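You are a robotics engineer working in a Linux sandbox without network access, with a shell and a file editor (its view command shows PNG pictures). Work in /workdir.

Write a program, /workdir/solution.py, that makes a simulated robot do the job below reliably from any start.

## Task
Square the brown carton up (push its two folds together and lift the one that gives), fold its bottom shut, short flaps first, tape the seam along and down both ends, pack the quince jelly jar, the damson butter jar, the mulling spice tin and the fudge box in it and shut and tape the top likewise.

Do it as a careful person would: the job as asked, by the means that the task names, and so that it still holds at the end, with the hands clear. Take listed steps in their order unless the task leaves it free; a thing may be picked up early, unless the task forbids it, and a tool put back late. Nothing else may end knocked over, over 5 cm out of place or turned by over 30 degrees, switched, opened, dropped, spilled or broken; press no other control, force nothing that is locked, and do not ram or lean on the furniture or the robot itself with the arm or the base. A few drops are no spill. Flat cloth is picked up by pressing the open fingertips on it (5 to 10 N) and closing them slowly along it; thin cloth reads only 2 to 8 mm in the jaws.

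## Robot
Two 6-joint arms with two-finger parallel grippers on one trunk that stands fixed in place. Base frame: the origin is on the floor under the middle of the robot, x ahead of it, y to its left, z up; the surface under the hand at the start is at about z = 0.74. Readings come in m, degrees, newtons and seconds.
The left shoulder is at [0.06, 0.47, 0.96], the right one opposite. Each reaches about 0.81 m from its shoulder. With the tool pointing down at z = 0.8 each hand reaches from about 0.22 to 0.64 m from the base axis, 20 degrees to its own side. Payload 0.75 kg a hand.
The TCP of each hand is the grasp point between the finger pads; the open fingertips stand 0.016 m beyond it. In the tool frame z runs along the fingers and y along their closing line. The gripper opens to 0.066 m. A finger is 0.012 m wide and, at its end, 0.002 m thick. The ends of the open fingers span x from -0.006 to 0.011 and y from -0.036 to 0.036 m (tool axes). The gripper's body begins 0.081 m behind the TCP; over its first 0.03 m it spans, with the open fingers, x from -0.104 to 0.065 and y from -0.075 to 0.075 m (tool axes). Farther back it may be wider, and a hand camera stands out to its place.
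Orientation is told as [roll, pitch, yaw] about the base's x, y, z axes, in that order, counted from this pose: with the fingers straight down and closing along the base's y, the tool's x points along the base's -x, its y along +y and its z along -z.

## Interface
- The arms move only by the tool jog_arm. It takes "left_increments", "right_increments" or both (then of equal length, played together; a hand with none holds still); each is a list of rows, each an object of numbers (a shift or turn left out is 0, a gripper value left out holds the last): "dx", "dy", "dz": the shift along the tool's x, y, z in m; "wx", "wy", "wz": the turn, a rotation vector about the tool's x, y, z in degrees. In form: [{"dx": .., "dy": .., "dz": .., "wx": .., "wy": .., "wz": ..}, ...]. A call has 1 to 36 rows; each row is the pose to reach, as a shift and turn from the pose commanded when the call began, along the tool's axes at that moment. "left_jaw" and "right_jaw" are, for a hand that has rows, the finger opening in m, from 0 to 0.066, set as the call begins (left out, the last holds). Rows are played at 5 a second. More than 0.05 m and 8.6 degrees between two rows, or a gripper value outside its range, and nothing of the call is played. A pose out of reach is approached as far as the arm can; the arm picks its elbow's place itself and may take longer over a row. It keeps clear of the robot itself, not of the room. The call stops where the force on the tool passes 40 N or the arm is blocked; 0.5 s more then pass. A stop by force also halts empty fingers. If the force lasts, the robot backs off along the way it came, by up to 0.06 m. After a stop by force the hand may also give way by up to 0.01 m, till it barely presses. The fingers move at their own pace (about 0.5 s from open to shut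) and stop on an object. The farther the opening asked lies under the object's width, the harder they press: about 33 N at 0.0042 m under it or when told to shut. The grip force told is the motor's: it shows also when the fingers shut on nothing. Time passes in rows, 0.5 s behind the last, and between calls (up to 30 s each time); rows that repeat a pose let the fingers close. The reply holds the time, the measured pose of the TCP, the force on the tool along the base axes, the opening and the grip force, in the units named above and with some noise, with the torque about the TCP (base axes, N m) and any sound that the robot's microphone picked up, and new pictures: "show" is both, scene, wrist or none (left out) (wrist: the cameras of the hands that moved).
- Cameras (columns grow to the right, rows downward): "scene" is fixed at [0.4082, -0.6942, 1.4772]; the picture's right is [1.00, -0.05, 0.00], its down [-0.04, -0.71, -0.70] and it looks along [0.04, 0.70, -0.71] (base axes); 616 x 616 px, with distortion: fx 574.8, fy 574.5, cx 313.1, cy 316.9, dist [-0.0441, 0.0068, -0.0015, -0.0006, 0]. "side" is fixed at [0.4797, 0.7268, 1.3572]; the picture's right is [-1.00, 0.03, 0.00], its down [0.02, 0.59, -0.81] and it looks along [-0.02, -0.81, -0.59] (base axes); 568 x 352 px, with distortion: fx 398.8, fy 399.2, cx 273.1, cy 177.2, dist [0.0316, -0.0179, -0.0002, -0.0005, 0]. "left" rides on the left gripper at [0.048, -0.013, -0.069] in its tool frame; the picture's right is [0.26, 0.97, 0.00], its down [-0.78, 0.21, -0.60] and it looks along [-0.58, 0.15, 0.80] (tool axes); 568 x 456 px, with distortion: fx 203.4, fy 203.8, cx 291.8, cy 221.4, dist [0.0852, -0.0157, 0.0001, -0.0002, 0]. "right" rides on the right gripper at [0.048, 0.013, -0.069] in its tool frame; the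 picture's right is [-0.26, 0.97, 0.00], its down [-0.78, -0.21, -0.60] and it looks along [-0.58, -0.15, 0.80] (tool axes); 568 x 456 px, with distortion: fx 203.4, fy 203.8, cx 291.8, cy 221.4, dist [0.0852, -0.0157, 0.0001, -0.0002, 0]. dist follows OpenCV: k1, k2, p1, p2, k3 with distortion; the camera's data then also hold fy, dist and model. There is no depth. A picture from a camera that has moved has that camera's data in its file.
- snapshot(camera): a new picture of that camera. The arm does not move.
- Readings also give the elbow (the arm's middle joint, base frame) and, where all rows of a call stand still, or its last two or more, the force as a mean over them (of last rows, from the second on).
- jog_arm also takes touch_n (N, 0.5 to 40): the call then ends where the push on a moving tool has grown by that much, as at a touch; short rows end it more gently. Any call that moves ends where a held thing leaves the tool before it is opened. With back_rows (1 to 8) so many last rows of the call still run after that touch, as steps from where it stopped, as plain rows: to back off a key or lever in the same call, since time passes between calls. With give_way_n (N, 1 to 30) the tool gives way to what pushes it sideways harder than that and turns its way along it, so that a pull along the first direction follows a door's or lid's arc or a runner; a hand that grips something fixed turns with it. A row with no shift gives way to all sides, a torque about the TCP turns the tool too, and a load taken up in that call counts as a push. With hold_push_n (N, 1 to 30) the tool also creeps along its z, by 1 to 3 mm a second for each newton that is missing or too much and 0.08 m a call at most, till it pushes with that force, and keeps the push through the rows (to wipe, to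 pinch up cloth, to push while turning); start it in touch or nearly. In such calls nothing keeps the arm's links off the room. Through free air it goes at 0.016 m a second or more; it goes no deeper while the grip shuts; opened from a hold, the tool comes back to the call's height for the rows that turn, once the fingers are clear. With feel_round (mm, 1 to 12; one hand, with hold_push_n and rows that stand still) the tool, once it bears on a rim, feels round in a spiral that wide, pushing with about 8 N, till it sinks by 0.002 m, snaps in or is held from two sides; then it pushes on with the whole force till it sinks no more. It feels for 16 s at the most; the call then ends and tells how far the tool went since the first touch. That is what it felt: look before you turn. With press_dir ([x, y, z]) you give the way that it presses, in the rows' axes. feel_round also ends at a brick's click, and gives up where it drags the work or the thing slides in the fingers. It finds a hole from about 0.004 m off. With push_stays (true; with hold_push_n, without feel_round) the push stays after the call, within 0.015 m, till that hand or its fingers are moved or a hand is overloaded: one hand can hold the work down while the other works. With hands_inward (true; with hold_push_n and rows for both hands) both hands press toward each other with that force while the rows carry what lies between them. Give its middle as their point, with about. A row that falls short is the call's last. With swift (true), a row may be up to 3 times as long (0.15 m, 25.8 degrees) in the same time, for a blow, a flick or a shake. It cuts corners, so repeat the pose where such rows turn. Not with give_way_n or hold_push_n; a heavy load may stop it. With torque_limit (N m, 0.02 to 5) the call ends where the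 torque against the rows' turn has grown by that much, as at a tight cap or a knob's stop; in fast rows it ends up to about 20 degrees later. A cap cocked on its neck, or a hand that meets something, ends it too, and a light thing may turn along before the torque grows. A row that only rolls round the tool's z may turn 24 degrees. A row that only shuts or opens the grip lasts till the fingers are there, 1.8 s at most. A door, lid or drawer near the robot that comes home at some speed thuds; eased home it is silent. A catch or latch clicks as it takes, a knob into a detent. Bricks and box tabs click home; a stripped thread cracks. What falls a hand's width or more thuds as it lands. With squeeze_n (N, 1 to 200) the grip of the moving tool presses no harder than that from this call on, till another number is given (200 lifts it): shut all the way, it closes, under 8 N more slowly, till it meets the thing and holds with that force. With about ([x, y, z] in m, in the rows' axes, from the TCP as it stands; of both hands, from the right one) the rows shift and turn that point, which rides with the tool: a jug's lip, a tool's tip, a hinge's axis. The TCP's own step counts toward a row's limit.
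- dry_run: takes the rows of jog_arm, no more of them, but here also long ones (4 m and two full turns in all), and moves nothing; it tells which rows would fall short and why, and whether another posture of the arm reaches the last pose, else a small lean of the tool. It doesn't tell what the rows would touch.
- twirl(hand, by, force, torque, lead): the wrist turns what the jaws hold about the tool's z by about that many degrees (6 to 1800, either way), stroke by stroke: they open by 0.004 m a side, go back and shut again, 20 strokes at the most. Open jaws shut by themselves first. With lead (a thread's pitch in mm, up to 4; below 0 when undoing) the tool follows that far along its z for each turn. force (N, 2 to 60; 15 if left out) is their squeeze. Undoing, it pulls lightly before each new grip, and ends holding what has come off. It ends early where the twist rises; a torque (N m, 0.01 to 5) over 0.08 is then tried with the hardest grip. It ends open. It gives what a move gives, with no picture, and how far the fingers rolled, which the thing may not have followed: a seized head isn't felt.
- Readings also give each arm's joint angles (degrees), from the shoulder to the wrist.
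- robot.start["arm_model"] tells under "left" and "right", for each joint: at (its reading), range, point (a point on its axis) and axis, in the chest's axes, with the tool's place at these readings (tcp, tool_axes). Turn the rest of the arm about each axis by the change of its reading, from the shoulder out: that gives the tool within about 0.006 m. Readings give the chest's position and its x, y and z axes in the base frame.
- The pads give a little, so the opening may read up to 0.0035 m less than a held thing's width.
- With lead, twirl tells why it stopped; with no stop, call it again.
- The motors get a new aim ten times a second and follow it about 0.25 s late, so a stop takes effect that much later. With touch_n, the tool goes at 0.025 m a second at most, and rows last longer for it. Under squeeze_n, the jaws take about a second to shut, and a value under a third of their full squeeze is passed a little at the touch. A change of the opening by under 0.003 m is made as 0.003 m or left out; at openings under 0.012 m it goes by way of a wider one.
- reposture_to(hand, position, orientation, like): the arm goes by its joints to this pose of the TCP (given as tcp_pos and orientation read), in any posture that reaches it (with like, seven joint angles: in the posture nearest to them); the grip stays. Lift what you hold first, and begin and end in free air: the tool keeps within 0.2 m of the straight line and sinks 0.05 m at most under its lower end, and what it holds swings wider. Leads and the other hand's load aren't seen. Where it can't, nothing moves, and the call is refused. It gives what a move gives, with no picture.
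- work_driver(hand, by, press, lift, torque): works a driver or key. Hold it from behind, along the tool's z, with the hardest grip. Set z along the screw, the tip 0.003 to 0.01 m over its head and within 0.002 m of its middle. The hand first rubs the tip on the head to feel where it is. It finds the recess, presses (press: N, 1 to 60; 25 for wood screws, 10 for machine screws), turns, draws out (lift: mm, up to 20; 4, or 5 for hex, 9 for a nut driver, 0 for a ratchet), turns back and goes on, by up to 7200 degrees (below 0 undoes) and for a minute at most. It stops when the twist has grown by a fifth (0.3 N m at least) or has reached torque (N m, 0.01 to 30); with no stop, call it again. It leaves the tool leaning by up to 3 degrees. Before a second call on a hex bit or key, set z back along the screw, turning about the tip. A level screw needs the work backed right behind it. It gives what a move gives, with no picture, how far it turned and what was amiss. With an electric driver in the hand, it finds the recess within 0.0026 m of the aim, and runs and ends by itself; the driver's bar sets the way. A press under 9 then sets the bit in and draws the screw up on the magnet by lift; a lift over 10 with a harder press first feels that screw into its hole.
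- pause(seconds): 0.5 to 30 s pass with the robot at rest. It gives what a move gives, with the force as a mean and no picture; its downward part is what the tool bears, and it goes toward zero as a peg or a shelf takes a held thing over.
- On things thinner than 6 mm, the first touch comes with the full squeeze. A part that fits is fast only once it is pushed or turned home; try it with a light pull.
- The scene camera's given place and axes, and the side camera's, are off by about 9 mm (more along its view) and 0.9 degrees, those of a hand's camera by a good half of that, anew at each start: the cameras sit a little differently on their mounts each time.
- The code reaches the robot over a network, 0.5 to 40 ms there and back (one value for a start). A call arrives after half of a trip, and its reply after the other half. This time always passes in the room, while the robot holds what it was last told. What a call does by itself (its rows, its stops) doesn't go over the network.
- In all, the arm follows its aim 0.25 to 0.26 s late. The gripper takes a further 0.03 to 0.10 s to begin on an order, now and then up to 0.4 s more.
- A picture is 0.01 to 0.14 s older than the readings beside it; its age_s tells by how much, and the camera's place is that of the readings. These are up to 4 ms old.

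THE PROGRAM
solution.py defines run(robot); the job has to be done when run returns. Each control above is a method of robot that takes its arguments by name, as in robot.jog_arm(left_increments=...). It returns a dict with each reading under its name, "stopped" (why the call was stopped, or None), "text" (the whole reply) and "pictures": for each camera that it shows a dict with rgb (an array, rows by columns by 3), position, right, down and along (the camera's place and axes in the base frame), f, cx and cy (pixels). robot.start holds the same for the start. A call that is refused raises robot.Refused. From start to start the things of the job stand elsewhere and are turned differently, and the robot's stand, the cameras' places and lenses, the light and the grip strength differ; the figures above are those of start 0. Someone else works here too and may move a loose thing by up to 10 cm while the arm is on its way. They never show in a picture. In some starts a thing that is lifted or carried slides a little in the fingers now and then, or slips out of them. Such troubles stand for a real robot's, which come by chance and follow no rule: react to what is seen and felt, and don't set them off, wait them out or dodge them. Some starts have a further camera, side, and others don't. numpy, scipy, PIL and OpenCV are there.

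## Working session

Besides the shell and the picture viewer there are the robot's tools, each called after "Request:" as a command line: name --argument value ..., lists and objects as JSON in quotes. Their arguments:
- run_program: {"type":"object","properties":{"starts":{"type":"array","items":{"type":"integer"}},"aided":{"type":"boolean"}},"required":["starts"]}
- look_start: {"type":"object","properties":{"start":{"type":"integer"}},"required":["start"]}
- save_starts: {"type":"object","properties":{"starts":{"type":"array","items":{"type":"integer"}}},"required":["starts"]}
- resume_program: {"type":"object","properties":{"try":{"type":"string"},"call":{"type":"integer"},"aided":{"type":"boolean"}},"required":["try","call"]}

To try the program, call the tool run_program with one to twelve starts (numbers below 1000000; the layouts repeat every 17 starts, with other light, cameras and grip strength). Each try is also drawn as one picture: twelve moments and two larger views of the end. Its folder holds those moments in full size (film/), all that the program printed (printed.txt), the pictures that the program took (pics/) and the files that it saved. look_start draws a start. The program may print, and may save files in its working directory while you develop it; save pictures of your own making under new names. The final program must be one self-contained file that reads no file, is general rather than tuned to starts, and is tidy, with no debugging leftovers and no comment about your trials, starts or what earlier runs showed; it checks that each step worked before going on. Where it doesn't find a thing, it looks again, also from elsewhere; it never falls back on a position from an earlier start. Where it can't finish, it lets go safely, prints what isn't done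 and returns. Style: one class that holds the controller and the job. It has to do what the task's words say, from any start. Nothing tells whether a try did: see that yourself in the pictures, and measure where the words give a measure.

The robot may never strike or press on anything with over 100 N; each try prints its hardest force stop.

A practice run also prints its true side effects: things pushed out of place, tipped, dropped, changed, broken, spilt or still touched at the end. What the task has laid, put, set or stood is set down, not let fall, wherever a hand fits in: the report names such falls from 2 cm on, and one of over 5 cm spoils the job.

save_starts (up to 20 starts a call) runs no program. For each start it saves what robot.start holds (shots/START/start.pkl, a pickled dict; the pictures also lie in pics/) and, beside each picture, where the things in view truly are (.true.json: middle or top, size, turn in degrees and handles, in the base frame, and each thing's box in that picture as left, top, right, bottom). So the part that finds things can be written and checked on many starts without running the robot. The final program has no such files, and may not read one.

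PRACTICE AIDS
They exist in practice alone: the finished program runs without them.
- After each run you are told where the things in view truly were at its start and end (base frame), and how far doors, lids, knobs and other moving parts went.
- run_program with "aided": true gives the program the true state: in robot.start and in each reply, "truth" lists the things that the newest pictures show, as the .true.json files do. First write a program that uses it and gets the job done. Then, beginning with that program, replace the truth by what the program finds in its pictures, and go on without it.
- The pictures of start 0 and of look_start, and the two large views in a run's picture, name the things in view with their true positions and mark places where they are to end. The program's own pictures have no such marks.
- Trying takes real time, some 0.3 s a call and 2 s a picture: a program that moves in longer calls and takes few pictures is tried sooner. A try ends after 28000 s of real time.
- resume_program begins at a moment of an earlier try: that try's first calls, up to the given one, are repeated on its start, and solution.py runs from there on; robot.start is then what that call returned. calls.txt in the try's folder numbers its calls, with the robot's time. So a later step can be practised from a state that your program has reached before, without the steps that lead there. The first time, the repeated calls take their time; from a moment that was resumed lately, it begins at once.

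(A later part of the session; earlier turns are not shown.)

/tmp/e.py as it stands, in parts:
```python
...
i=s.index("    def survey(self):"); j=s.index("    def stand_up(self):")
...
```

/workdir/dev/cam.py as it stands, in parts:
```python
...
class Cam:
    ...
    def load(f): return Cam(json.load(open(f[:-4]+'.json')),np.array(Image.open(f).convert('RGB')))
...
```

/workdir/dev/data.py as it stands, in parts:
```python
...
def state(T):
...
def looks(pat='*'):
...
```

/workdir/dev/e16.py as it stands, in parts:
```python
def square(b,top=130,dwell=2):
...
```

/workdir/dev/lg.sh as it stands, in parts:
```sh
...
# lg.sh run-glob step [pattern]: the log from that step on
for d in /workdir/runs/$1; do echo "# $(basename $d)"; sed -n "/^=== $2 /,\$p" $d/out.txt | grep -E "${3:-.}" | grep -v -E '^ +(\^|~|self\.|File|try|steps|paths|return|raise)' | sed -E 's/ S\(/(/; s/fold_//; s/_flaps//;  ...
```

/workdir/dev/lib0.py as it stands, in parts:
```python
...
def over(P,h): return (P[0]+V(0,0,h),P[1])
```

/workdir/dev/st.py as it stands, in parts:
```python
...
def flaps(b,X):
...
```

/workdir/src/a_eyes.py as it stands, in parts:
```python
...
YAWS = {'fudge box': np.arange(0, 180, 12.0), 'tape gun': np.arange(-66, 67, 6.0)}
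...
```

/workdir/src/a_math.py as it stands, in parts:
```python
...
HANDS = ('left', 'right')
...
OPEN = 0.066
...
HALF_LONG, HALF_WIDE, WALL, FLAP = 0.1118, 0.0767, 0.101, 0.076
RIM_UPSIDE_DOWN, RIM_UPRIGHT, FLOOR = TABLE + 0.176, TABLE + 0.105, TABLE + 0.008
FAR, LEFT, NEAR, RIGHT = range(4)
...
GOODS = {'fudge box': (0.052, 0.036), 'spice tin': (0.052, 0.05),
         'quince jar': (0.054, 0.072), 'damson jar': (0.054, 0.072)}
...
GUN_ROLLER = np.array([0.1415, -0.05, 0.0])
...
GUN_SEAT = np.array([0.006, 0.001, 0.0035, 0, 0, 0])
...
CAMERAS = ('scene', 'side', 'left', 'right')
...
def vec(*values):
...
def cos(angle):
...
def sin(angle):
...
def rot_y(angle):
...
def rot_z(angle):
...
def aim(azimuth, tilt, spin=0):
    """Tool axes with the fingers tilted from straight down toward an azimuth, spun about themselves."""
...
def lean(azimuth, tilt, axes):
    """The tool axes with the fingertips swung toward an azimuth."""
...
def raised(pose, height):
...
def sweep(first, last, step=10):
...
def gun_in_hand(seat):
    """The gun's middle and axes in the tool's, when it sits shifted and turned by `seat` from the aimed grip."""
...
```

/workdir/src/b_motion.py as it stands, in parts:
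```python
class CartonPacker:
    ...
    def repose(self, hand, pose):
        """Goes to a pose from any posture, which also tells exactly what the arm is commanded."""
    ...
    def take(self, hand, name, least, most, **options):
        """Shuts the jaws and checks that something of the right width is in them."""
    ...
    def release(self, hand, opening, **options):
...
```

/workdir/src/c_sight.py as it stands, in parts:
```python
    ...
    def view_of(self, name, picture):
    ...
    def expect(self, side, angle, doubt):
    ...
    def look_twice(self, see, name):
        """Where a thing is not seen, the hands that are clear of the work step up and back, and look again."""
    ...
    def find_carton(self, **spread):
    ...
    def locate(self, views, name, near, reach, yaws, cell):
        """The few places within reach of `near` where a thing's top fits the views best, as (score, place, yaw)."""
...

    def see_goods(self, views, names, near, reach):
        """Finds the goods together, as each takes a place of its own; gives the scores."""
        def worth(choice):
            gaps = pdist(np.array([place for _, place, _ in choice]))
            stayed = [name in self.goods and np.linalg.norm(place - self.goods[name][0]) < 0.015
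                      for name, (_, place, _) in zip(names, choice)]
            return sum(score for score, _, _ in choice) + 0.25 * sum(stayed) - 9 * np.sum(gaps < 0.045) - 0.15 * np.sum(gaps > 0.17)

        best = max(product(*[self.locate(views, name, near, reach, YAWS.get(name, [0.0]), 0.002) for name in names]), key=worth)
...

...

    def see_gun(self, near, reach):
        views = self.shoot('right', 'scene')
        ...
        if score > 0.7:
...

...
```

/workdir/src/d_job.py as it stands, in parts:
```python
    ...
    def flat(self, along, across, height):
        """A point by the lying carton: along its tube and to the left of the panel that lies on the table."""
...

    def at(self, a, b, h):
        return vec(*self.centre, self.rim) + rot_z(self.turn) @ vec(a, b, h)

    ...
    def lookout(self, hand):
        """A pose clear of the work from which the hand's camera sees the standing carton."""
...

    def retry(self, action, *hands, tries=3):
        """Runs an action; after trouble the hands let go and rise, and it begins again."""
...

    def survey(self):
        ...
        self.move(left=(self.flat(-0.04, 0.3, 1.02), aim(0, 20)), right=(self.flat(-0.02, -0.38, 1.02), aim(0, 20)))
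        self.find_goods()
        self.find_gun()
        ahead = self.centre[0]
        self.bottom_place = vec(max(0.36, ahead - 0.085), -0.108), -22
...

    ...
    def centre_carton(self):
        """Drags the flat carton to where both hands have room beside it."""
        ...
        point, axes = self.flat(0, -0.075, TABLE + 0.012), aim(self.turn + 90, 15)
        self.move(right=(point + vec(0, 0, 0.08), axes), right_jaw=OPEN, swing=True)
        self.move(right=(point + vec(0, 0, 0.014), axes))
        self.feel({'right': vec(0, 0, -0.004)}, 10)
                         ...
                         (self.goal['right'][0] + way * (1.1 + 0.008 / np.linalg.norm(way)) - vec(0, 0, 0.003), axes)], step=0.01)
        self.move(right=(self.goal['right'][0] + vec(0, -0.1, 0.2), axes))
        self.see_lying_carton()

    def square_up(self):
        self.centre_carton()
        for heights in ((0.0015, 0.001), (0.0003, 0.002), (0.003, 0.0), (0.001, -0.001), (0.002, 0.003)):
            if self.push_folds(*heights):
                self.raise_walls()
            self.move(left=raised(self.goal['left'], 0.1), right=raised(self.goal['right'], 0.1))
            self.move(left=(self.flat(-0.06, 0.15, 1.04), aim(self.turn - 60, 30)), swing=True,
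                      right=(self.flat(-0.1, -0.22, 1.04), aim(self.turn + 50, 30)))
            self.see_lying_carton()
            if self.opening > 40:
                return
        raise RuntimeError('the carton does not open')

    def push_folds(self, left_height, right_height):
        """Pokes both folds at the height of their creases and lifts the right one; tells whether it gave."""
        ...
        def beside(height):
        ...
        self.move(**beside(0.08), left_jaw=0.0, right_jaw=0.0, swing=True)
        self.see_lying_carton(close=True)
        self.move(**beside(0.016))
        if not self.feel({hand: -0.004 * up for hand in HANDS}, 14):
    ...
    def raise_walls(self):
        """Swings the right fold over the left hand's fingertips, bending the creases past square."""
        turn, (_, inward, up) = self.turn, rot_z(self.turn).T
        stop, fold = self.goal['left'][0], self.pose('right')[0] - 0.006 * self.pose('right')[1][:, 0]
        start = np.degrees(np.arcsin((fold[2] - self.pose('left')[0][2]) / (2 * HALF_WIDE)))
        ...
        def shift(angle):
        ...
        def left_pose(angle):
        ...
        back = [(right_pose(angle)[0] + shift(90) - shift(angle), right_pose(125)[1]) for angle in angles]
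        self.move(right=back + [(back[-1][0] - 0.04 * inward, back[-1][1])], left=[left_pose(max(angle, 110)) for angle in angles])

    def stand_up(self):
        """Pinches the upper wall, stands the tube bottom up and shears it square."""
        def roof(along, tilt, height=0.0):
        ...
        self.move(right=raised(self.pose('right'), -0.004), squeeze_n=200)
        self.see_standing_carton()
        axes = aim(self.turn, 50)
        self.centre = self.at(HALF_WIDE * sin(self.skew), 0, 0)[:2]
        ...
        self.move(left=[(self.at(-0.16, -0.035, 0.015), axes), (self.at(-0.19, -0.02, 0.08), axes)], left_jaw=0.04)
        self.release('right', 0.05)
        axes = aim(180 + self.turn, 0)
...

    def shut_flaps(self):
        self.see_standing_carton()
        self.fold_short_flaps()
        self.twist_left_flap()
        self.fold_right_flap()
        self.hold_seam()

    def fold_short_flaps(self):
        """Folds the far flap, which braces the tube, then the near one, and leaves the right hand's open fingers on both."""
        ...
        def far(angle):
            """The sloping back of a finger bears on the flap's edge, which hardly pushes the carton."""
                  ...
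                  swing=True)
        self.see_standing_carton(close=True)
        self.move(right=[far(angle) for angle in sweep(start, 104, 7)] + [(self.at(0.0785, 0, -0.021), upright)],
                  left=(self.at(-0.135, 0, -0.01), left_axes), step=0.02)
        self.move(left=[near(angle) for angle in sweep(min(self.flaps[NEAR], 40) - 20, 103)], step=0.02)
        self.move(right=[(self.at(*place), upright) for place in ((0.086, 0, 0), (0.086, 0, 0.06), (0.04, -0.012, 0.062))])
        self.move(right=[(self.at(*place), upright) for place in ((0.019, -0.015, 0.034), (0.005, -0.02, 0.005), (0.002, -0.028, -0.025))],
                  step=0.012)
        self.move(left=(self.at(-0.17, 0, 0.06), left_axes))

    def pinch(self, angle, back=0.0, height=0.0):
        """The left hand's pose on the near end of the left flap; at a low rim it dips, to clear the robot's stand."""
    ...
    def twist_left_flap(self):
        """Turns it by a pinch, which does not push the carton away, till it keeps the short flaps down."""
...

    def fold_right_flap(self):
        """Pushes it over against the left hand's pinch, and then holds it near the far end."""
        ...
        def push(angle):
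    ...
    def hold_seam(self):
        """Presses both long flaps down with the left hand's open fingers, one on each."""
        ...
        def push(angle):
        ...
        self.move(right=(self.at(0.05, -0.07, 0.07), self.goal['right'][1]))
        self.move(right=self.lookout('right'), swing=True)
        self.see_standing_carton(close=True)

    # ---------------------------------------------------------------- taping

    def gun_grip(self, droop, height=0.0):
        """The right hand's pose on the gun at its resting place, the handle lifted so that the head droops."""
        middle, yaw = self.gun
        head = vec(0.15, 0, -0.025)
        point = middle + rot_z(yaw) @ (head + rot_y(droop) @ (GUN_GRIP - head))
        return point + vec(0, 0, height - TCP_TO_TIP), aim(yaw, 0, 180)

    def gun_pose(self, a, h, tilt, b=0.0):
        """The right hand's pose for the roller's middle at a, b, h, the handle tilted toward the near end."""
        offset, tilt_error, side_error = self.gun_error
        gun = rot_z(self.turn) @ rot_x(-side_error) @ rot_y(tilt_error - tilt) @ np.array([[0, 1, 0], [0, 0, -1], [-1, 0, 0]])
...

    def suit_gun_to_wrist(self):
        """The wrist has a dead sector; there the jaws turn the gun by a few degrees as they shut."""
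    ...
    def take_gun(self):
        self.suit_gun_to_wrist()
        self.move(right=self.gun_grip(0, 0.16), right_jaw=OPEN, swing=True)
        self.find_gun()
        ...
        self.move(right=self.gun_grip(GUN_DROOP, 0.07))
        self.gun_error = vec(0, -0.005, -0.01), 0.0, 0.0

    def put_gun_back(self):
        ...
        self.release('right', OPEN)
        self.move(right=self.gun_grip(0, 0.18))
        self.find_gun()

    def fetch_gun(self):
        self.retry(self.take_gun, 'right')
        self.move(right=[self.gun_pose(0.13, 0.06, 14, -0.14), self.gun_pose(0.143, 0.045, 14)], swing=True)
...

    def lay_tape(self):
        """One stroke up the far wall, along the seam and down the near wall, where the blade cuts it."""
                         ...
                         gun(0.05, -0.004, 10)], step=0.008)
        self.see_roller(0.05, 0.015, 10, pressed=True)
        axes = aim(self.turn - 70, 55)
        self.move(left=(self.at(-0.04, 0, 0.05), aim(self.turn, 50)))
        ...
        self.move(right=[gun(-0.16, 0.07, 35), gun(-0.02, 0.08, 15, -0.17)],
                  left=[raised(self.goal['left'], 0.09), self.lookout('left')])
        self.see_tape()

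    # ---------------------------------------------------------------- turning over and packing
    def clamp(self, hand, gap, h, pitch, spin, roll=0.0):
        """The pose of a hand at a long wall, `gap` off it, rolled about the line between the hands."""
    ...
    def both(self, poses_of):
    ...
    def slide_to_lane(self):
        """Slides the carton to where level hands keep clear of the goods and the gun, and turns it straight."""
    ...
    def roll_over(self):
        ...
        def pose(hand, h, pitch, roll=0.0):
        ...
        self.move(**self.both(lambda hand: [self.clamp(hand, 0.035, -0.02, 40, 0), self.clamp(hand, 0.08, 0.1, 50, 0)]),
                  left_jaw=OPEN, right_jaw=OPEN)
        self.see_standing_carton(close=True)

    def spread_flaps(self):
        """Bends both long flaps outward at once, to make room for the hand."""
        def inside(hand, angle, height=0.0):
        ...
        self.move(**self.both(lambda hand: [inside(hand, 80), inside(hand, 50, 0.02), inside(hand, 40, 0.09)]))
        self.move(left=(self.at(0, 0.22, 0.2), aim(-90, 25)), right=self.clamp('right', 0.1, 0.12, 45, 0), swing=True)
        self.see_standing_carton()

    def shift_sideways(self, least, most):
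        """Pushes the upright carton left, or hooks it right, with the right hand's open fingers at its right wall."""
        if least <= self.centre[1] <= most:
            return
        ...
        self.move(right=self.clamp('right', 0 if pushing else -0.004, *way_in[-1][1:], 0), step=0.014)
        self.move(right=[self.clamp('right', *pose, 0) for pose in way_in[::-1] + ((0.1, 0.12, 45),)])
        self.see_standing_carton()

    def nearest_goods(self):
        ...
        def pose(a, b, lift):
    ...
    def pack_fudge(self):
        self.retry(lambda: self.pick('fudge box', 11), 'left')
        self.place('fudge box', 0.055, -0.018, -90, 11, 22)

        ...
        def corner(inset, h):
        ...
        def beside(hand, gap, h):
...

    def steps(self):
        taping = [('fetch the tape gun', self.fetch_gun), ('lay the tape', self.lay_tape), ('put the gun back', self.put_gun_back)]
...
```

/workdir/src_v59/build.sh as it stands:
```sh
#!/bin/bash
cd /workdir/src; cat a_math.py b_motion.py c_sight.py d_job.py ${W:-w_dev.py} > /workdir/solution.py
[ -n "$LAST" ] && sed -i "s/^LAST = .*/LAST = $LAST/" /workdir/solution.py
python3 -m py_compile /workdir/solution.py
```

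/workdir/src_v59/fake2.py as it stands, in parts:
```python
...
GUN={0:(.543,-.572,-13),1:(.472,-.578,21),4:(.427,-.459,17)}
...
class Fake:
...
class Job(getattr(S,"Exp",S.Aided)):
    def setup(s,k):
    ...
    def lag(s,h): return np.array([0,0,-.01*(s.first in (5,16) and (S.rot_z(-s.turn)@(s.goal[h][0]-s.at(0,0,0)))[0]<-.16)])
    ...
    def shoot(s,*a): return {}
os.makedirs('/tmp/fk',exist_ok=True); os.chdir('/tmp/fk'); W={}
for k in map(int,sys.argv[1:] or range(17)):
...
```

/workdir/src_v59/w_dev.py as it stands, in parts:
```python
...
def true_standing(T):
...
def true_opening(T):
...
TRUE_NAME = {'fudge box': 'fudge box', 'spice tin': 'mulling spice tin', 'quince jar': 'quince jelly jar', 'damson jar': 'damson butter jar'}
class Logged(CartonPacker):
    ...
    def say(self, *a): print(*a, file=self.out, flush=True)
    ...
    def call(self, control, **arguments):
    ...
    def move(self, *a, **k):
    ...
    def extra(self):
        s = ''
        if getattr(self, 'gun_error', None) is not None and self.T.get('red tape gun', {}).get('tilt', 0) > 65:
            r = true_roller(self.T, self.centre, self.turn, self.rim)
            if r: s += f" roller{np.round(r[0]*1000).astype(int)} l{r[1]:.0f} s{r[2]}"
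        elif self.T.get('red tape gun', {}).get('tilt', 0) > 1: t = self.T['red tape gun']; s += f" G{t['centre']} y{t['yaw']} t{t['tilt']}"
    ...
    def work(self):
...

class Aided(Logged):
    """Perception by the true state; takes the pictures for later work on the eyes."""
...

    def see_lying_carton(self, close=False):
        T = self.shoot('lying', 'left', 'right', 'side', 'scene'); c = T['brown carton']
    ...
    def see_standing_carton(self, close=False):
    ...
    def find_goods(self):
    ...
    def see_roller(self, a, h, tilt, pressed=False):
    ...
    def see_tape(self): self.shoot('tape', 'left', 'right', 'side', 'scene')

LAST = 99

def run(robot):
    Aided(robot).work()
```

```bash
cd /workdir/src; sed -i 's|sed -n "/^=== $2 /,\\$p" $d/out.txt|awk -v a=${2%-*} -v b=${2#*-} '"'"'/^=== [0-9]/{on=($2>=a \&\& $2<=b)} on'"'"' $d/out.txt|' ../dev/lg.sh; python3 - <<'E'
def sub(f,a,b,n=1):
    s=open(f).read(); assert s.count(a)>=1,(f,a); assert n==0 or s.count(a)==n,(f,a,s.count(a)); open(f,'w').write(s.replace(a,b))
def between(f,a,b,new):
    s=open(f).read(); i=s.index(a); j=s.index(b,i); open(f,'w').write(s[:i]+new+s[j:])
f='c_sight.py'
between(f,'    def see_goods(','    def see_gun(','''    def match_goods(self, views, names, near, reach):
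        """Finds the goods together, as each takes a place of its own."""
        def worth(choice):
            gaps = pdist(np.array([place for _, place, _ in choice]))
            stayed = [name in self.goods and np.linalg.norm(place - self.goods[name][0]) < 0.015
                      for name, (_, place, _) in zip(names, choice)]
            return sum(score for score, _, _ in choice) + 0.25 * sum(stayed) - 9 * np.sum(gaps < 0.045) - 0.15 * np.sum(gaps > 0.17)

        options = [self.locate(views, name, near, reach, YAWS.get(name, [0.0]), 0.002) for name in names]
        return dict(zip(names, max(product(*options), key=worth)))

    def see_goods(self, views):
        found = self.match_goods(views + self.shoot('left', 'scene', 'side'), list(GOODS), self.flat(0.03, 0.39, 0)[:2], 0.24)
        self.goods = {name: (place, yaw) for name, (score, place, yaw) in found.items() if score > 0.5}
        return len(self.goods) == len(GOODS)

    def see_good(self, name):
        """Finds the thing that the left hand is over."""
        views, middle = self.shoot('left', 'scene', 'side'), np.mean([place for place, _ in self.goods.values()], axis=0)
        found = self.match_goods(views, list(self.goods), middle, 0.18)
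        self.goods.update({other: (place, yaw) for other, (score, place, yaw) in found.items() if score > 0.9})
        score, place, yaw = self.refine(views, name, *found[name][1:])
        seen = score > (0.5 if name == 'fudge box' else 0.9)
        if seen:
            self.goods[name] = place, yaw
        return seen

''')
f='d_job.py'
sub(f,'''    def at(self, a, b, h):''','''    @property
    def opening(self):
        """The angle by which the lying carton's side walls have risen."""
        return 90 + self.skew if self.skew > -80 else 2

    def at(self, a, b, h):''')
between(f,'    def retry(','        ahead = self.centre[0]','''    def retry(self, action, recover, tries=3):
        """Runs an action; after trouble it recovers and begins again."""
        for _ in range(tries - 1):
            try:
                return action()
            except RuntimeError as trouble:
                print('Trying again, as', trouble)
                recover()
        return action()

    def back_off(self, *hands):
        for hand in hands:
            self.release(hand, OPEN, squeeze_n=200)
        self.move(**{hand: raised(self.pose(hand), 0.08) for hand in hands})

    def survey(self):
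        first = [self.view_of(name, self.robot.start['pictures'][name]) for name in self.cameras]
        self.move(left=(vec(0.34, 0.14, 1.04), aim(0, 14)), right=(vec(0.34, -0.4, 1.04), aim(0, 14)), swing=True)
        for hand in HANDS:
            self.repose(hand, self.goal[hand])
        second = self.shoot(*CAMERAS)
        for hand in HANDS:
            self.calibrate_mount([view for view in first + second if view['name'] == hand])
        self.centre = vec(0.42, -0.14)
        if not (self.see_carton(0.015, 4, 0.5, first, search=True) and self.see_carton(0.004, 1, 0.5, second, still=True)):
            self.find_carton(shift=0.02, shear=0.5)
        self.move(left=(self.flat(-0.06, 0.32, 1.02), aim(0, 18)), right=(self.flat(-0.02, -0.38, 1.02), aim(0, 20)))
        self.look_twice(lambda: self.see_goods([view for view in first + second if view['name'] != 'right']), 'goods')
        self.look_twice(lambda: self.see_gun(self.flat(0.05, -0.39, 0)[:2], 0.2), 'tape gun')
''')
sub(f,'''        self.move(right=(point + vec(0, 0, 0.08), axes), right_jaw=OPEN, swing=True)
''','''        self.move(right=(point + vec(0, 0, 0.08), axes), right_jaw=OPEN, swing=True)
''')
sub(f,'''        self.move(right=(self.goal['right'][0] + vec(0, -0.1, 0.2), axes))
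        self.see_lying_carton()
''','''        self.move(right=(self.goal['right'][0] + vec(0, -0.1, 0.2), axes))
        self.centre = self.centre + way[:2]
        self.find_carton(shear=0.5)
''')
between(f,'    def square_up(self):','    def push_folds','''    def square_up(self):
        self.centre_carton()
        for attempt, heights in enumerate(((0.0015, 0.001), (0.0003, 0.002), (0.003, 0.0), (0.001, -0.001), (0.002, 0.003))):
            if self.push_folds(*heights):
                self.raise_walls()
            self.move(left=raised(self.goal['left'], 0.1), right=raised(self.goal['right'], 0.1))
            self.move(left=(self.flat(-0.06, 0.15, 1.04), aim(self.turn - 60, 30)), swing=True,
                      right=(self.flat(-0.1, -0.22, 1.04), aim(self.turn + 50, 30)))
            self.find_carton(shift=0.015, shear=8)
            if self.opening > (55 if attempt < 2 else 40):
                return
        raise RuntimeError('the carton does not open')

''')
sub(f,'''        self.see_lying_carton(close=True)
        self.move(**beside(0.016))''','''        self.find_carton(shift=0.004, turn=1.5, shear=0.5 if self.opening < 8 else 2)
        self.move(**beside(0.016))''')
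sub(f,'''left=[left_pose(max(angle, 110)) for angle in angles])
''','''left=[left_pose(max(angle, 110)) for angle in angles])
        self.centre, self.skew = (hinge + shift(90) + HALF_LONG * inward)[:2] + (self.centre - hinge[:2]) @ along * along, -25
''')
sub(f,'''        turn, (_, inward, up) = self.turn, rot_z(self.turn).T
''','''        turn, along, (_, inward, up) = self.turn, rot_z(self.turn)[:2, 0], rot_z(self.turn).T
''')
sub(f,'''        self.see_lying_carton(close=True)
        self.move(right=[roof(''','''        self.find_carton(shift=0.004, turn=1.5, shear=2)
        self.move(right=[roof(''')
between(f,'''        self.see_standing_carton()
        axes = aim(self.turn, 50)''',"        self.release('right', 0.05)",'''        self.skew = -self.skew
        self.centre = self.at(-HALF_WIDE * sin(self.skew), HALF_WIDE * (1 - cos(self.skew)), 0)[:2]
        self.find_carton(shear=7)
        self.shear_square()
''')
sub(f,'''    def shut_flaps(self):
        self.see_standing_carton()
        self.fold_short_flaps()
        self.twist_left_flap()
        self.fold_right_flap()
        self.hold_seam()
''','''    def shear_square(self):
        """Pushes the near flap's end while the right hand holds the left wall, a little past square."""
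        for depth in (-0.092, -0.078):
            axes = aim(self.turn, 50)
            self.centre = self.at(HALF_WIDE * sin(self.skew), HALF_WIDE * (cos(self.skew) - 1), 0)[:2]
            self.move(left=[(self.at(-0.2, -0.035, 0.07), axes), (self.at(-0.19, -0.035, 0.015), axes),
                            (self.at(-0.15, -0.035, 0.015), axes)], left_jaw=0.0)
            self.move(left=(self.at(depth, -0.035, 0.015), axes), step=0.012)
            self.move(left=(self.at(-0.135, -0.035, 0.015), axes), step=0.006)
            self.move(left=[(self.at(-0.16, -0.035, 0.015), axes), (self.at(-0.19, -0.02, 0.08), axes)], left_jaw=0.04)
            self.skew = 5
            self.expect(NEAR, 0, 5)
            self.find_carton(shift=0.008, shear=6)
            if self.skew < 9:
                return

    def shut_flaps(self):
        self.retry(self.trap_short_flaps, self.undo_twist)
        self.fold_right_flap()
        self.hold_seam()

    def trap_short_flaps(self):
        self.find_carton(shift=0.008, shear=5)
        self.fold_short_flaps()
        self.twist_left_flap()

    def undo_twist(self):
        """Turns the left flap back out of the short flaps' way, and takes both hands off."""
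        if self.held['left']:
            self.move(left=[self.pinch(angle) for angle in sweep(20, -25, 8)])
            self.release('left', 0.04)
            self.move(left=[self.pinch(-15, 0.06), self.pinch(-10, 0.085, 0.03)])
        self.move(right=raised(self.pose('right'), 0.11), left=(self.at(-0.2, 0.05, 0.09), aim(self.turn, 55)))
        for side, angle in ((FAR, 45), (NEAR, 45), (LEFT, -5)):
            self.expect(side, angle, 20)
''')
sub(f,'''        self.see_standing_carton(close=True)
        self.move(right=[far(angle)''','''        self.find_carton(shift=0.004, turn=2)
        self.move(right=[far(angle)''')
sub(f,'''((0.086, 0, 0), (0.086, 0, 0.06), (0.04, -0.012, 0.062))])
''','''((0.086, 0, 0), (0.086, 0, 0.07))])
        self.expect(FAR, 50, 12)
        self.expect(NEAR, 100, 6)
        self.see_carton(shear=4)
        upright = aim(self.turn, 0, -90)
        self.move(right=(self.at(0.04, -0.012, 0.062), upright))
''')
sub(f,'''        self.move(left=(self.at(-0.17, 0, 0.06), left_axes))
''','''        self.move(left=(self.at(-0.17, 0, 0.06), left_axes))
        self.expect(FAR, 100, 8)
''')
between(f,'''        self.see_standing_carton(close=True)
        start = self.flaps[LEFT]
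        self.move(left=[self.pinch(start, 0.06)''','    def fold_right_flap','''        self.see_carton(0.008, 4)
        start = self.flaps[LEFT]
        self.move(left=[self.pinch(start, 0.06), self.pinch(start)])
        self.take('left', 'left flap', 0.001, 0.008)
        for first, last in ((start, 40), (46, 72)):
            self.move(left=[self.pinch(angle, 0, -0.005) for angle in sweep(first, last, 6)])
            if self.lag('left')[2] > (0.014 if last == 40 else 0.027):
                raise RuntimeError('a short flap is in the way')
        for side, angle, doubt in ((FAR, 80, 10), (NEAR, 80, 10), (LEFT, 62, 8)):
            self.expect(side, angle, doubt)

''')
sub(f,'''        self.see_standing_carton(close=True)
        self.move(right=[push(angle) for angle in sweep(start, 95)])''','''        self.see_carton(0.008, 4)
        self.move(right=[push(angle) for angle in sweep(start, 95)])''')
sub(f,'''        self.see_standing_carton(close=True)
        start = self.flaps[LEFT] - 15''','''        for side, angle, doubt in ((FAR, 92, 3), (NEAR, 92, 3), (LEFT, 33, 12), (RIGHT, 90, 3)):
            self.expect(side, angle, doubt)
        self.see_carton(0.008, 4)
        start = self.flaps[LEFT] - 15''')
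sub(f,'''        self.move(right=self.lookout('right'), swing=True)
        self.see_standing_carton(close=True)

    # ---------------------------------------------------------------- taping''','''        self.move(right=self.lookout('right'), swing=True)
        self.check_shut()

    def check_shut(self):
        """Looks for a long flap that stands open, and then measures the shut carton."""
        views = self.shoot(*CAMERAS)
        self.flaps[:], self.flap_doubt[:] = 91, (1, 25, 1, 25)
        self.see_carton(0.008, 4, 2, views, search=True)
        if min(self.flaps[LEFT], self.flaps[RIGHT]) < 60:
            raise RuntimeError('a long flap stands open')
        self.flaps[:], self.flap_doubt[:] = 91, 1

    # ---------------------------------------------------------------- taping''')
between(f,"        offset, tilt_error, side_error = self.gun_error","    def suit_gun_to_wrist",'''        gun = rot_z(self.turn) @ rot_y(-tilt) @ np.array([[0, 1, 0], [0, 0, -1], [-1, 0, 0]])
        middle, seated = gun_in_hand(self.gun_seat)
        axes = gun @ seated.T
        return self.at(a, b - self.gun_drift, h) - gun @ GUN_ROLLER - axes @ middle, axes

    def roller(self):
        """The roller's a, b and h."""
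        (point, axes), (middle, seated) = self.pose('right'), gun_in_hand(self.gun_seat)
        return (point + axes @ (middle + seated @ GUN_ROLLER) - self.at(0, 0, 0)) @ rot_z(self.turn)

    def find_gun(self):
        self.look_twice(lambda: self.see_gun(self.gun[0][:2], 0.13), 'tape gun')

    def over_gun(self):
        point, axes = self.gun_grip(0, 0.16)
        return point + rot_z(self.gun[1]) @ vec(0.025, 0, 0), lean(self.gun[1], 8, axes)

''')
sub(f,"self.move(right=self.gun_grip(0, 0.16), right_jaw=OPEN, swing=True)","self.move(right=self.over_gun(), right_jaw=OPEN, swing=True)")
sub(f,"        self.gun_error = vec(0, -0.005, -0.01), 0.0, 0.0\n","        self.see_gun_in_hand()\n")
sub(f,'''        self.move(right=self.gun_grip(0, 0.18))
''','''        self.move(right=[self.gun_grip(0, 0.07), self.over_gun()], swing=True)
''')
between(f,"        self.retry(self.take_gun, 'right')","    def lay_tape",'''        self.retry(self.take_gun, lambda: self.back_off('right'))
        self.gun_drift = -0.003
        self.move(right=[self.gun_pose(0.13, 0.06, 14, -0.14), self.gun_pose(0.143, 0.045, 14)], swing=True)
        self.see_gun_in_hand()
        self.move(right=self.gun_pose(0.143, 0.045, 14))

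''')
sub(f,"        self.see_roller(0.05, 0.015, 10, pressed=True)\n","        self.see_gun_in_hand()\n        self.gun_drift += np.clip(self.roller()[1], -0.01, 0.01)\n")
sub(f,'''self.lookout('left')])
        self.see_tape()
''','''self.lookout('left')])
        self.check_shut()
''')
sub(f,'''        self.move(right=self.lookout('right'), swing=True)
        self.see_standing_carton()
        self.slide_to_lane()''','''        self.move(right=self.lookout('right'), swing=True)
        self.find_carton(shear=1.5)
        self.slide_to_lane()''')
sub(f,'''        self.see_standing_carton(close=True)
        self.move(**self.both(lambda hand: [self.clamp(hand, gap, -0.045''','''        self.find_carton(shift=0.004, turn=2, shear=1)
        self.move(**self.both(lambda hand: [self.clamp(hand, gap, -0.045''')
sub(f,'''        self.see_standing_carton(close=True)
        gap, h = 0.007''','''        self.see_carton(shear=1)
        gap, h = 0.007''')
sub(f,'''                  left_jaw=OPEN, right_jaw=OPEN)
        self.see_standing_carton(close=True)
''','''                  left_jaw=OPEN, right_jaw=OPEN)
        self.flaps[:], self.flap_doubt[:], self.skew = 0, 3, -self.skew
        self.find_carton()
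''')
sub(f,'''        self.see_standing_carton(close=True)
        self.move(**self.both(lambda hand: [inside(hand, -15, 0.06)''','''        self.find_carton(shift=0.004, turn=2, shear=1)
        self.move(**self.both(lambda hand: [inside(hand, -15, 0.06)''')
sub(f,'''0.12, 45, 0), swing=True)
        self.see_standing_carton()
''','''0.12, 45, 0), swing=True)
        for side in (LEFT, RIGHT):
            self.expect(side, -55, 12)
        self.find_carton(shear=1)
        self.flap_doubt[:] = 2
''')
sub(f,'''((0.1, 0.12, 45),)])
        self.see_standing_carton()
''','''((0.1, 0.12, 45),)])
        self.find_carton(shear=1)
''')
sub(f,"        self.find_goods()\n","        self.look_twice(lambda: self.see_good(name), name)\n",2)
sub(f,'''        self.see_standing_carton()
        self.move(left=[pose(a * 0.3''','''        self.find_carton(shift=0.005, turn=2, shear=1)
        self.move(left=[pose(a * 0.3''')
sub(f,'''        self.see_standing_carton()
        del self''','''        self.find_carton(shift=0.005, turn=2, shear=1)
        del self''')
sub(f,", 'left')\n        self.place",", lambda: self.back_off('left'))\n        self.place",4)
sub(f,'''        self.see_standing_carton(close=True)
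        self.move(right=[corner(0.02''','''        self.find_carton(shift=0.005, turn=2, shear=1)
        self.move(right=[corner(0.02''')
between(f,'''        self.see_standing_carton(close=True)
        self.move(**self.both(lambda hand: [beside(hand, 0.1, 0.008)]''',"    def steps",'''        self.find_carton(shift=0.015, turn=8, shear=1)
        for last in (2, 16):
            self.move(**self.both(lambda hand: [beside(hand, 0.1, 0.008)] + [push(hand, angle) for angle in sweep(-68, last)]))
            self.move(**self.both(lambda hand: [push(hand, -40), beside(hand, 0.1, 0.11)]))
            for side in (LEFT, RIGHT):
                self.expect(side, -15, 15)
            self.find_carton(shift=0.005, turn=3, shear=1)
            self.flap_doubt[:] = 3
            if self.flaps[LEFT] > -28:
                return

    def finish(self):
        self.move(right=self.lookout('right'), swing=True)
        self.check_shut()

''')
s=open(f).read(); import re; print([m for m in re.findall(r'see_standing_carton|see_lying_carton|see_tape|see_roller|gun_error|find_goods',s)])

# dev wrapper
f='w_dev.py'
sub(f,"if getattr(self, 'gun_error', None) is not None and self.T","if self.gun_lifted and self.T")
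sub(f,'''s += f" roller{np.round(r[0]*1000).astype(int)} l{r[1]:.0f} s{r[2]}"''','''s += f" roller{np.round(r[0]*1000).astype(int)}/{np.round((self.roller()-r[0])*1000).astype(int)} l{r[1]:.0f} s{r[2]}"''')
between(f,'class Aided(Logged):','LAST = 99','''class Watched(Logged):
    """Logs what the eyes find beside the truth, and keeps the looks."""

    def note_truth(self, reply):
        super().note_truth(reply)

    def shoot(self, *names):
        import sys
        f = sys._getframe(1)
        while f.f_code.co_name.split('_')[0] in ('see', 'find', 'look', '<lambda>'): f = f.f_back
        T, pics, views = {}, {}, []
        for c in names:
            if c not in self.cameras: continue
            p = self.call('snapshot', camera=c)['pictures'][c]; T.update(self.T); views.append(self.view_of(c, p))
            pics[c] = {k: v for k, v in p.items() if k != 'rgb'}; pics[c]['sum'] = int(p['rgb'].sum())
        self.T = T
        self.looks.append(dict(tag=sys._getframe(1).f_code.co_name, at=(f.f_code.co_name, f.f_lineno), step=self.first, n=self.n, T=T, pics=pics, L={k: v for k, v in self.reading.items() if k not in ('pictures', 'truth')},
                               me=pickle.dumps({k: v for k, v in self.__dict__.items() if k not in self.KEEP})))
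        return views

    def see_carton(self, *a, **k):
        t = time.process_time(); ok = super().see_carton(*a, **k); i = lambda v: np.round(v).astype(int)
        self.looks[-1].setdefault('calls', []).append((a[:3], {x: y for x, y in k.items() if x != 'views'})); self.looks[-1]['after'] = self.state.copy()
        s = f"   see#{len(self.looks)-1} {'' if ok else 'LOST '}ag{i(self.agreement)} {time.process_time()-t:.1f}s {i(self.centre*1000)} A{self.turn:.0f} sk{self.skew:.0f}" + (f" fl{i(self.flaps)}" if self.rim else '')
        try:
            c = self.T['brown carton']
            if self.rim is None: e = np.r_[(self.centre - c['centre'][:2]) * 1000, self.turn - c['yaw'] - 90, self.skew + 90 - true_opening(self.T)]; fe = ''
            else:
                m, A, sk, fl = true_standing(self.T); e = np.r_[(self.centre - m) * 1000, self.turn - A, self.skew - sk]; fe = i([self.flaps[k] - fl.get(k, self.flaps[k]) for k in range(4)])
            s += f" ERR{i(e)}{fe}" + (' BAD' if np.abs(e[:2]).max() > 9 or abs(e[2]) > 3 else '') + self.inside_text()
        except Exception: pass
        self.say(s); return ok

    def inside_text(self):
        s = ''
        for k, n in TRUE_NAME.items():
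            t = self.T.get(n)
            if t and self.first > 8:
                d = rot_z(-self.turn) @ (vec(*t['centre']) - vec(*self.centre, FLOOR))
                if abs(d[0]) < .12 and abs(d[1]) < .08 and (k == list(GOODS)[min(self.first - 9, 3)] or t['tilt'] or self.first == 13): s += f" {k[:3]}{np.round(d*1000).astype(int)}t{t['tilt']}"
        return s

    def thing_text(self, name, place, yaw):
        t = self.T.get(TRUE_NAME.get(name, 'red tape gun'))
        return f" {name[:3]}{np.round(place[:2]*1000).astype(int)}" + (f"ERR{np.round((place[:2]-t['centre'][:2])*1000).astype(int)}" + (f"{(yaw-t['yaw']+90)%180-90:.0f}" if name in YAWS else '') if t else '')

    def match_goods(self, *a):
        r = super().match_goods(*a)
        if self.first == 0: self.say(f'   goods#{len(self.looks)-1}', *[self.thing_text(n, p, y) + f' {s:.2f}' for n, (s, p, y) in r.items()])
        return r

    def refine(self, views, name, *a):
        r = super().refine(views, name, *a); self.say(f'   refine#{len(self.looks)-1}', self.thing_text(name, *r[1:]), f'{r[0]:.2f}'); return r

    def see_gun_in_hand(self):
        try: super().see_gun_in_hand()
        finally: self.say(f'   seat#{len(self.looks)-1}', np.round((self.gun_seat - GUN_SEAT) * vec(1e3, 1e3, 1e3, 1, 1, 1)), self.extra())

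    def retry(self, action, recover, tries=3):
        def noted():
            import sys
            self.say('   RETRY', sys.exc_info()[1]); recover()
        return super().retry(action, noted, tries)


''')
sub(f,"Aided(robot).work()","Watched(robot).work()")
sub('build.sh','a_math.py b_motion','a_math.py a_eyes.py b_motion')
f='fake2.py'
sub(f,'S.Aided','S.Watched')
between(f,'    def see_lying_carton','os.makedirs','''    def view_of(s,name,p): return {'name':name}
    def calibrate_mount(s,v): pass
    def see_carton(s,*a,**k):
        if s.first==0: s.centre,s.turn=np.array(s.T0['brown carton']['centre'][:2]),0
        if s.first==2 and s.skew==5: s.skew=2
        return True
    def see_goods(s,v): s.goods={k:(np.array(s.T0[n]['centre'][:2]),s.T0[n]['yaw']) for k,n in S.TRUE_NAME.items()}; return True
    def see_good(s,n): return True
    def see_gun(s,*a):
        c=s.T0['brown carton']['centre']; g=GUN.get(s.k,(c[0]+.06,max(c[1]-.43,-.62),5)); s.gun=(np.array([g[0],g[1],.769]),g[2]); return True
    def see_gun_in_hand(s): pass
    def roller(s): return np.zeros(3)
    def check_shut(s):
        super().check_shut()
        if s.first==5: s.centre=s.at(float(os.environ.get('DA',.035)),0,0)[:2]
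    def shoot(s,*a): return []
''')
E
bash build.sh && python3 fake2.py 2>&1 | cut -c1-260 | tail -50
```

```text
[]
0 FAIL step 1 the carton does not open [('square_up', 963)]
1 FAIL step 1 the carton does not open [('square_up', 963)]
2 FAIL step 1 the carton does not open [('square_up', 963)]
3 FAIL step 1 the carton does not open [('square_up', 963)]
4 FAIL step 1 the carton does not open [('square_up', 963)]
5 FAIL step 1 the carton does not open [('square_up', 963)]
6 FAIL step 1 the carton does not open [('square_up', 963)]
7 FAIL step 1 the carton does not open [('square_up', 963)]
8 FAIL step 1 the carton does not open [('square_up', 963)]
9 FAIL step 1 the carton does not open [('square_up', 963)]
10 FAIL step 1 the carton does not open [('square_up', 963)]
11 FAIL step 1 the carton does not open [('square_up', 963)]
12 FAIL step 1 the carton does not open [('square_up', 963)]
13 FAIL step 1 the carton does not open [('square_up', 963)]
14 FAIL step 1 the carton does not open [('square_up', 963)]
15 FAIL step 1 the carton does not open [('square_up', 963)]
16 FAIL step 1 the carton does not open [('square_up', 963)]

1 push_folds 976 right gun : 4:5 5:1 11:2 12:15
1 push_folds 977 right gun : 6 layouts, worst (4, 0)
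1 push_folds 981 right gun : 7 layouts, worst (4, 0)
1 push_folds 982 right gun : 1:12 4:1 5:0 11:0 12:6
1 push_folds 984 right gun : 4:6 5:4 11:0 12:6
1 push_folds 990 right gun : 7 layouts, worst (4, 0)
1 square_up 957 right gun : 5:11 11:12
```

```bash
cd /workdir/src; python3 - <<'E'
s=open('fake2.py').read()
s=s.replace("        if s.first==2 and s.skew==5","        if s.first==1 and 'square_up' in [sys._getframe(i).f_code.co_name for i in (4,)]: s.skew=-25\n        if s.first==2 and s.skew==5")
open('fake2.py','w').write(s)
E
python3 fake2.py 2>&1 | cut -c1-200 | tail -64
```

```text
0 ok 512; 1 ok 486; 2 ok 534; 3 ok 511; 4 ok 501; 5 ok 503; 6 ok 470; 7 ok 480; 8 ok 513; 9 ok 528; 10 ok 525; 11 ok 468; 12 ok 527; 13 ok 528; 14 ok 502; 15 ok 471; 16 ok 529; 
1 push_folds 976 right gun : 4:5 5:1 11:2 12:15
1 push_folds 977 right gun : 6 layouts, worst (4, 0)
1 push_folds 981 right gun : 1:11 4:0 5:0 11:0 12:8
1 push_folds 982 right gun : 1:13 4:3 5:0 11:0 12:8
1 push_folds 984 right gun : 4:8 5:5 11:0 12:8
1 push_folds 990 right gun : 1:11 4:0 5:0 11:0 12:8
1 square_up 957 right gun : 5:13 11:13
3 fold_right_flap 1174 right fast joint : 17 layouts, worst (1, -24)
3 fold_short_flaps 1137 hands : 17 layouts, worst (0, 15)
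3 hold_seam 1196 hands : 17 layouts, worst (0, 28)
3 hold_seam 1199 right fast joint : 17 layouts, worst (1, -17)
3 twist_left_flap 1157 left platform : 13 layouts, worst (1, 20)
4 fetch_gun 1274 right limit q6 : 6 layouts, worst (0, 3)
4 take 554 right limit q6 : 0:5 2:5 6:5 8:5 15:5
4 take_gun 1250 right limit q6 : 0:6 2:6 8:6
4 take_gun 1253 right limit q6 : 0:5 2:5 6:5 8:5 15:5
4 take_gun 1254 right limit q6 : 0:5 2:5 6:5 8:5 15:5
4 take_gun 1256 right limit q6 : 6 layouts, worst (0, 3)
4 take_gun 1257 right limit q6 : 6 layouts, worst (0, 3)
4 take_gun 1259 right limit q6 : 6 layouts, worst (0, 3)
5 lay_tape 1303 left fast joint : 13 layouts, worst (1, -16)
6 put_gun_back 1263 right limit q6 : 6 layouts, worst (0, 3)
6 put_gun_back 1265 right limit q6 : 6 layouts, worst (0, 3)
6 put_gun_back 1268 right limit q6 : 0:5 2:5 6:5 8:5 15:5
6 release 561 right limit q6 : 0:5 2:5 6:5 8:5 15:5
7 roll_over 1365 right gun : 4:8 11:13
7 turn_over 1339 right limit q6 : 0:6 2:6 8:6
9 pick 1423 left platform : 6:9
9 take 554 left platform : 6:9
10 pick 1423 left leaflet : 15:6
10 pick 1423 left quince jar : 7 layouts, worst (11, 8)
10 pick 1425 left leaflet : 15:14
10 take 554 left leaflet : 15:6
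10 take 554 left quince jar : 7 layouts, worst (11, 8)
14 fold_right_flap 1174 right fast joint : 17 layouts, worst (1, -30)
14 fold_short_flaps 1128 left platform : 17 layouts, worst (0, 13)
14 fold_short_flaps 1137 hands : 17 layouts, worst (0, 15)
14 hold_seam 1189 left platform : 17 layouts, worst (1, 10)
14 hold_seam 1190 left platform : 17 layouts, worst (1, 7)
14 hold_seam 1199 right fast joint : 17 layouts, worst (1, -16)
14 take 554 left limit q6 : 17 layouts, worst (0, 3)
14 twist_left_flap 1151 left limit q6 : 17 layouts, worst (0, 1)
14 twist_left_flap 1154 left limit q6 : 17 layouts, worst (0, 0)
14 twist_left_flap 1157 left limit q6 : 17 layouts, worst (0, 2)
14 twist_left_flap 1157 left platform : 17 layouts, worst (1, 10)
15 fetch_gun 1274 right limit q6 : 6 layouts, worst (0, 3)
15 take 554 right limit q6 : 0:5 2:5 6:5 8:5 15:5
15 take_gun 1250 right limit q6 : 0:6 2:6 8:6
15 take_gun 1253 right limit q6 : 0:5 2:5 6:5 8:5 15:5
15 take_gun 1254 right limit q6 : 0:5 2:5 6:5 8:5 15:5
15 take_gun 1256 right limit q6 : 6 layouts, worst (0, 3)
15 take_gun 1257 right limit q6 : 6 layouts, worst (0, 3)
15 take_gun 1259 right limit q6 : 6 layouts, worst (0, 3)
16 lay_tape 1289 hands : 17 layouts, worst (0, 29)
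16 lay_tape 1298 right platform : 17 layouts, worst (0, 0)
16 lay_tape 1300 right platform : 17 layouts, worst (0, 18)
16 lay_tape 1303 left fast joint : 17 layouts, worst (0, -19)
17 put_gun_back 1263 right limit q6 : 6 layouts, worst (0, 3)
17 put_gun_back 1265 right limit q6 : 6 layouts, worst (0, 3)
17 put_gun_back 1268 right limit q6 : 0:5 2:5 6:5 8:5 15:5
17 release 561 right limit q6 : 0:5 2:5 6:5 8:5 15:5
18 finish 1508 right limit q6 : 0:6 2:6 8:6
```

```bash
cd /workdir/src; python3 - <<'E'
import pickle,json
s=pickle.load(open('/workdir/shots/0/start.pkl','rb'))
m=s['arm_model']['left']
print([j['range'] for j in m['joints']] if 'joints' in m else m)
print(open('guns.json').read())
E
sed -n 975,977p ../solution.py; cat > /tmp/dbg.py <<'E'
import sys; sys.argv=['x','99']
src=open('/workdir/src/fake2.py').read().split("os.makedirs")[0]; exec(src)
import os; os.chdir('/tmp/fk')
S.LAST=1
for k in (4,5):
    j=Job(Fake(k)); j.setup(k); j.work(); print(j.centre,j.gun,j.warn)
E
python3 /tmp/dbg.py; cut -c1-100 /tmp/fk/out.txt | head -20
```

```text
{'at': [51.05, 12.81, 0.0, 73.96, -0.02, 93.98, 51.01], 'range': [[-175.0, 175.0], [-104.0, 70.0], [0.0, 0.0], [2.0, 178.0], [-175.0, 175.0], [-105.0, 126.0], [-175.0, 175.0]], 'point': [[0.06, 0.47, -0.048], [0.06, 0.47, 0.0], [0.06, 0.47, 0.0], [0.1383, 0.3731, 0.2793], [0.2638, 0.2178, 0.2906], [0.3266, 0.1402, 0.2962], [0.3258, 0.1413, 0.1915]], 'axis': [[0.0, 0.0, -1.0], [0.7777, 0.6286, 0.0], [0.0, 0.0, 0.0], [0.7777, 0.6286, 0.0], [-0.6276, 0.7765, -0.0563], [0.7777, 0.6287, 0.0003], [0.0081, -0.0104, 0.9999]], 'slides': [False, False, False, False, False, False, False], 'tcp': [0.3251, 0.1423, 0.0965], 'tool_axes': [[-1.0, -0.0001, 0.0073], [0.0, 0.9999, 0.0104], [-0.0073, 0.0104, -0.9999]]}
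{"0":[0.543,-0.572,-13],"1":[0.472,-0.578,21],"2":[0.53,-0.62,-20],"3":[0.424,-0.631,-7],"4":[0.427,-0.459,17],"5":[0.442,-0.509,3],"6":[0.458,-0.551,-23],"7":[0.497,-0.436,-11],"8":[0.494,-0.577,-7],"9":[0.412,-0.628,17],"10":[0.422,-0.66,-16],"11":[0.445,-0.382,-7],"12":[0.395,-0.602,-9],"13":[0.43,-0.665,-11],"14":[0.525,-0.569,8],"15":[0.449,-0.495,-13],"16":[0.449,-0.602,-9]}

        self.find_carton(shift=0.004, turn=1.5, shear=0.5 if self.opening < 8 else 2)
        self.move(**beside(0.016))
        if not self.feel({hand: -0.004 * up for hand in HANDS}, 14):
[ 0.395 -0.056] (array([ 0.427, -0.459,  0.769]), 17) {(1, 'push_folds', 976, 'right gun'): 5, (1, 'push_folds', 977, 'right gun'): 0, (1, 'push_folds', 981, 'right gun'): 0, (1, 'push_folds', 982, 'right gun'): 3, (1, 'push_folds', 984, 'right gun'): 8, (1, 'push_folds', 990, 'right gun'): 0}
[ 0.42 -0.11] (array([ 0.442, -0.509,  0.769]), 3) {(1, 'push_folds', 976, 'right gun'): 1, (1, 'push_folds', 977, 'right gun'): 0, (1, 'push_folds', 981, 'right gun'): 0, (1, 'push_folds', 982, 'right gun'): 0, (1, 'push_folds', 984, 'right gun'): 5, (1, 'push_folds', 990, 'right gun'): 0, (1, 'square_up', 957, 'right gun'): 13}
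=== 0 find the things call=0 t=0.0 W=0
=== 1 square the carton up call=4 t=9.3 W=0
=== END 36.9
```

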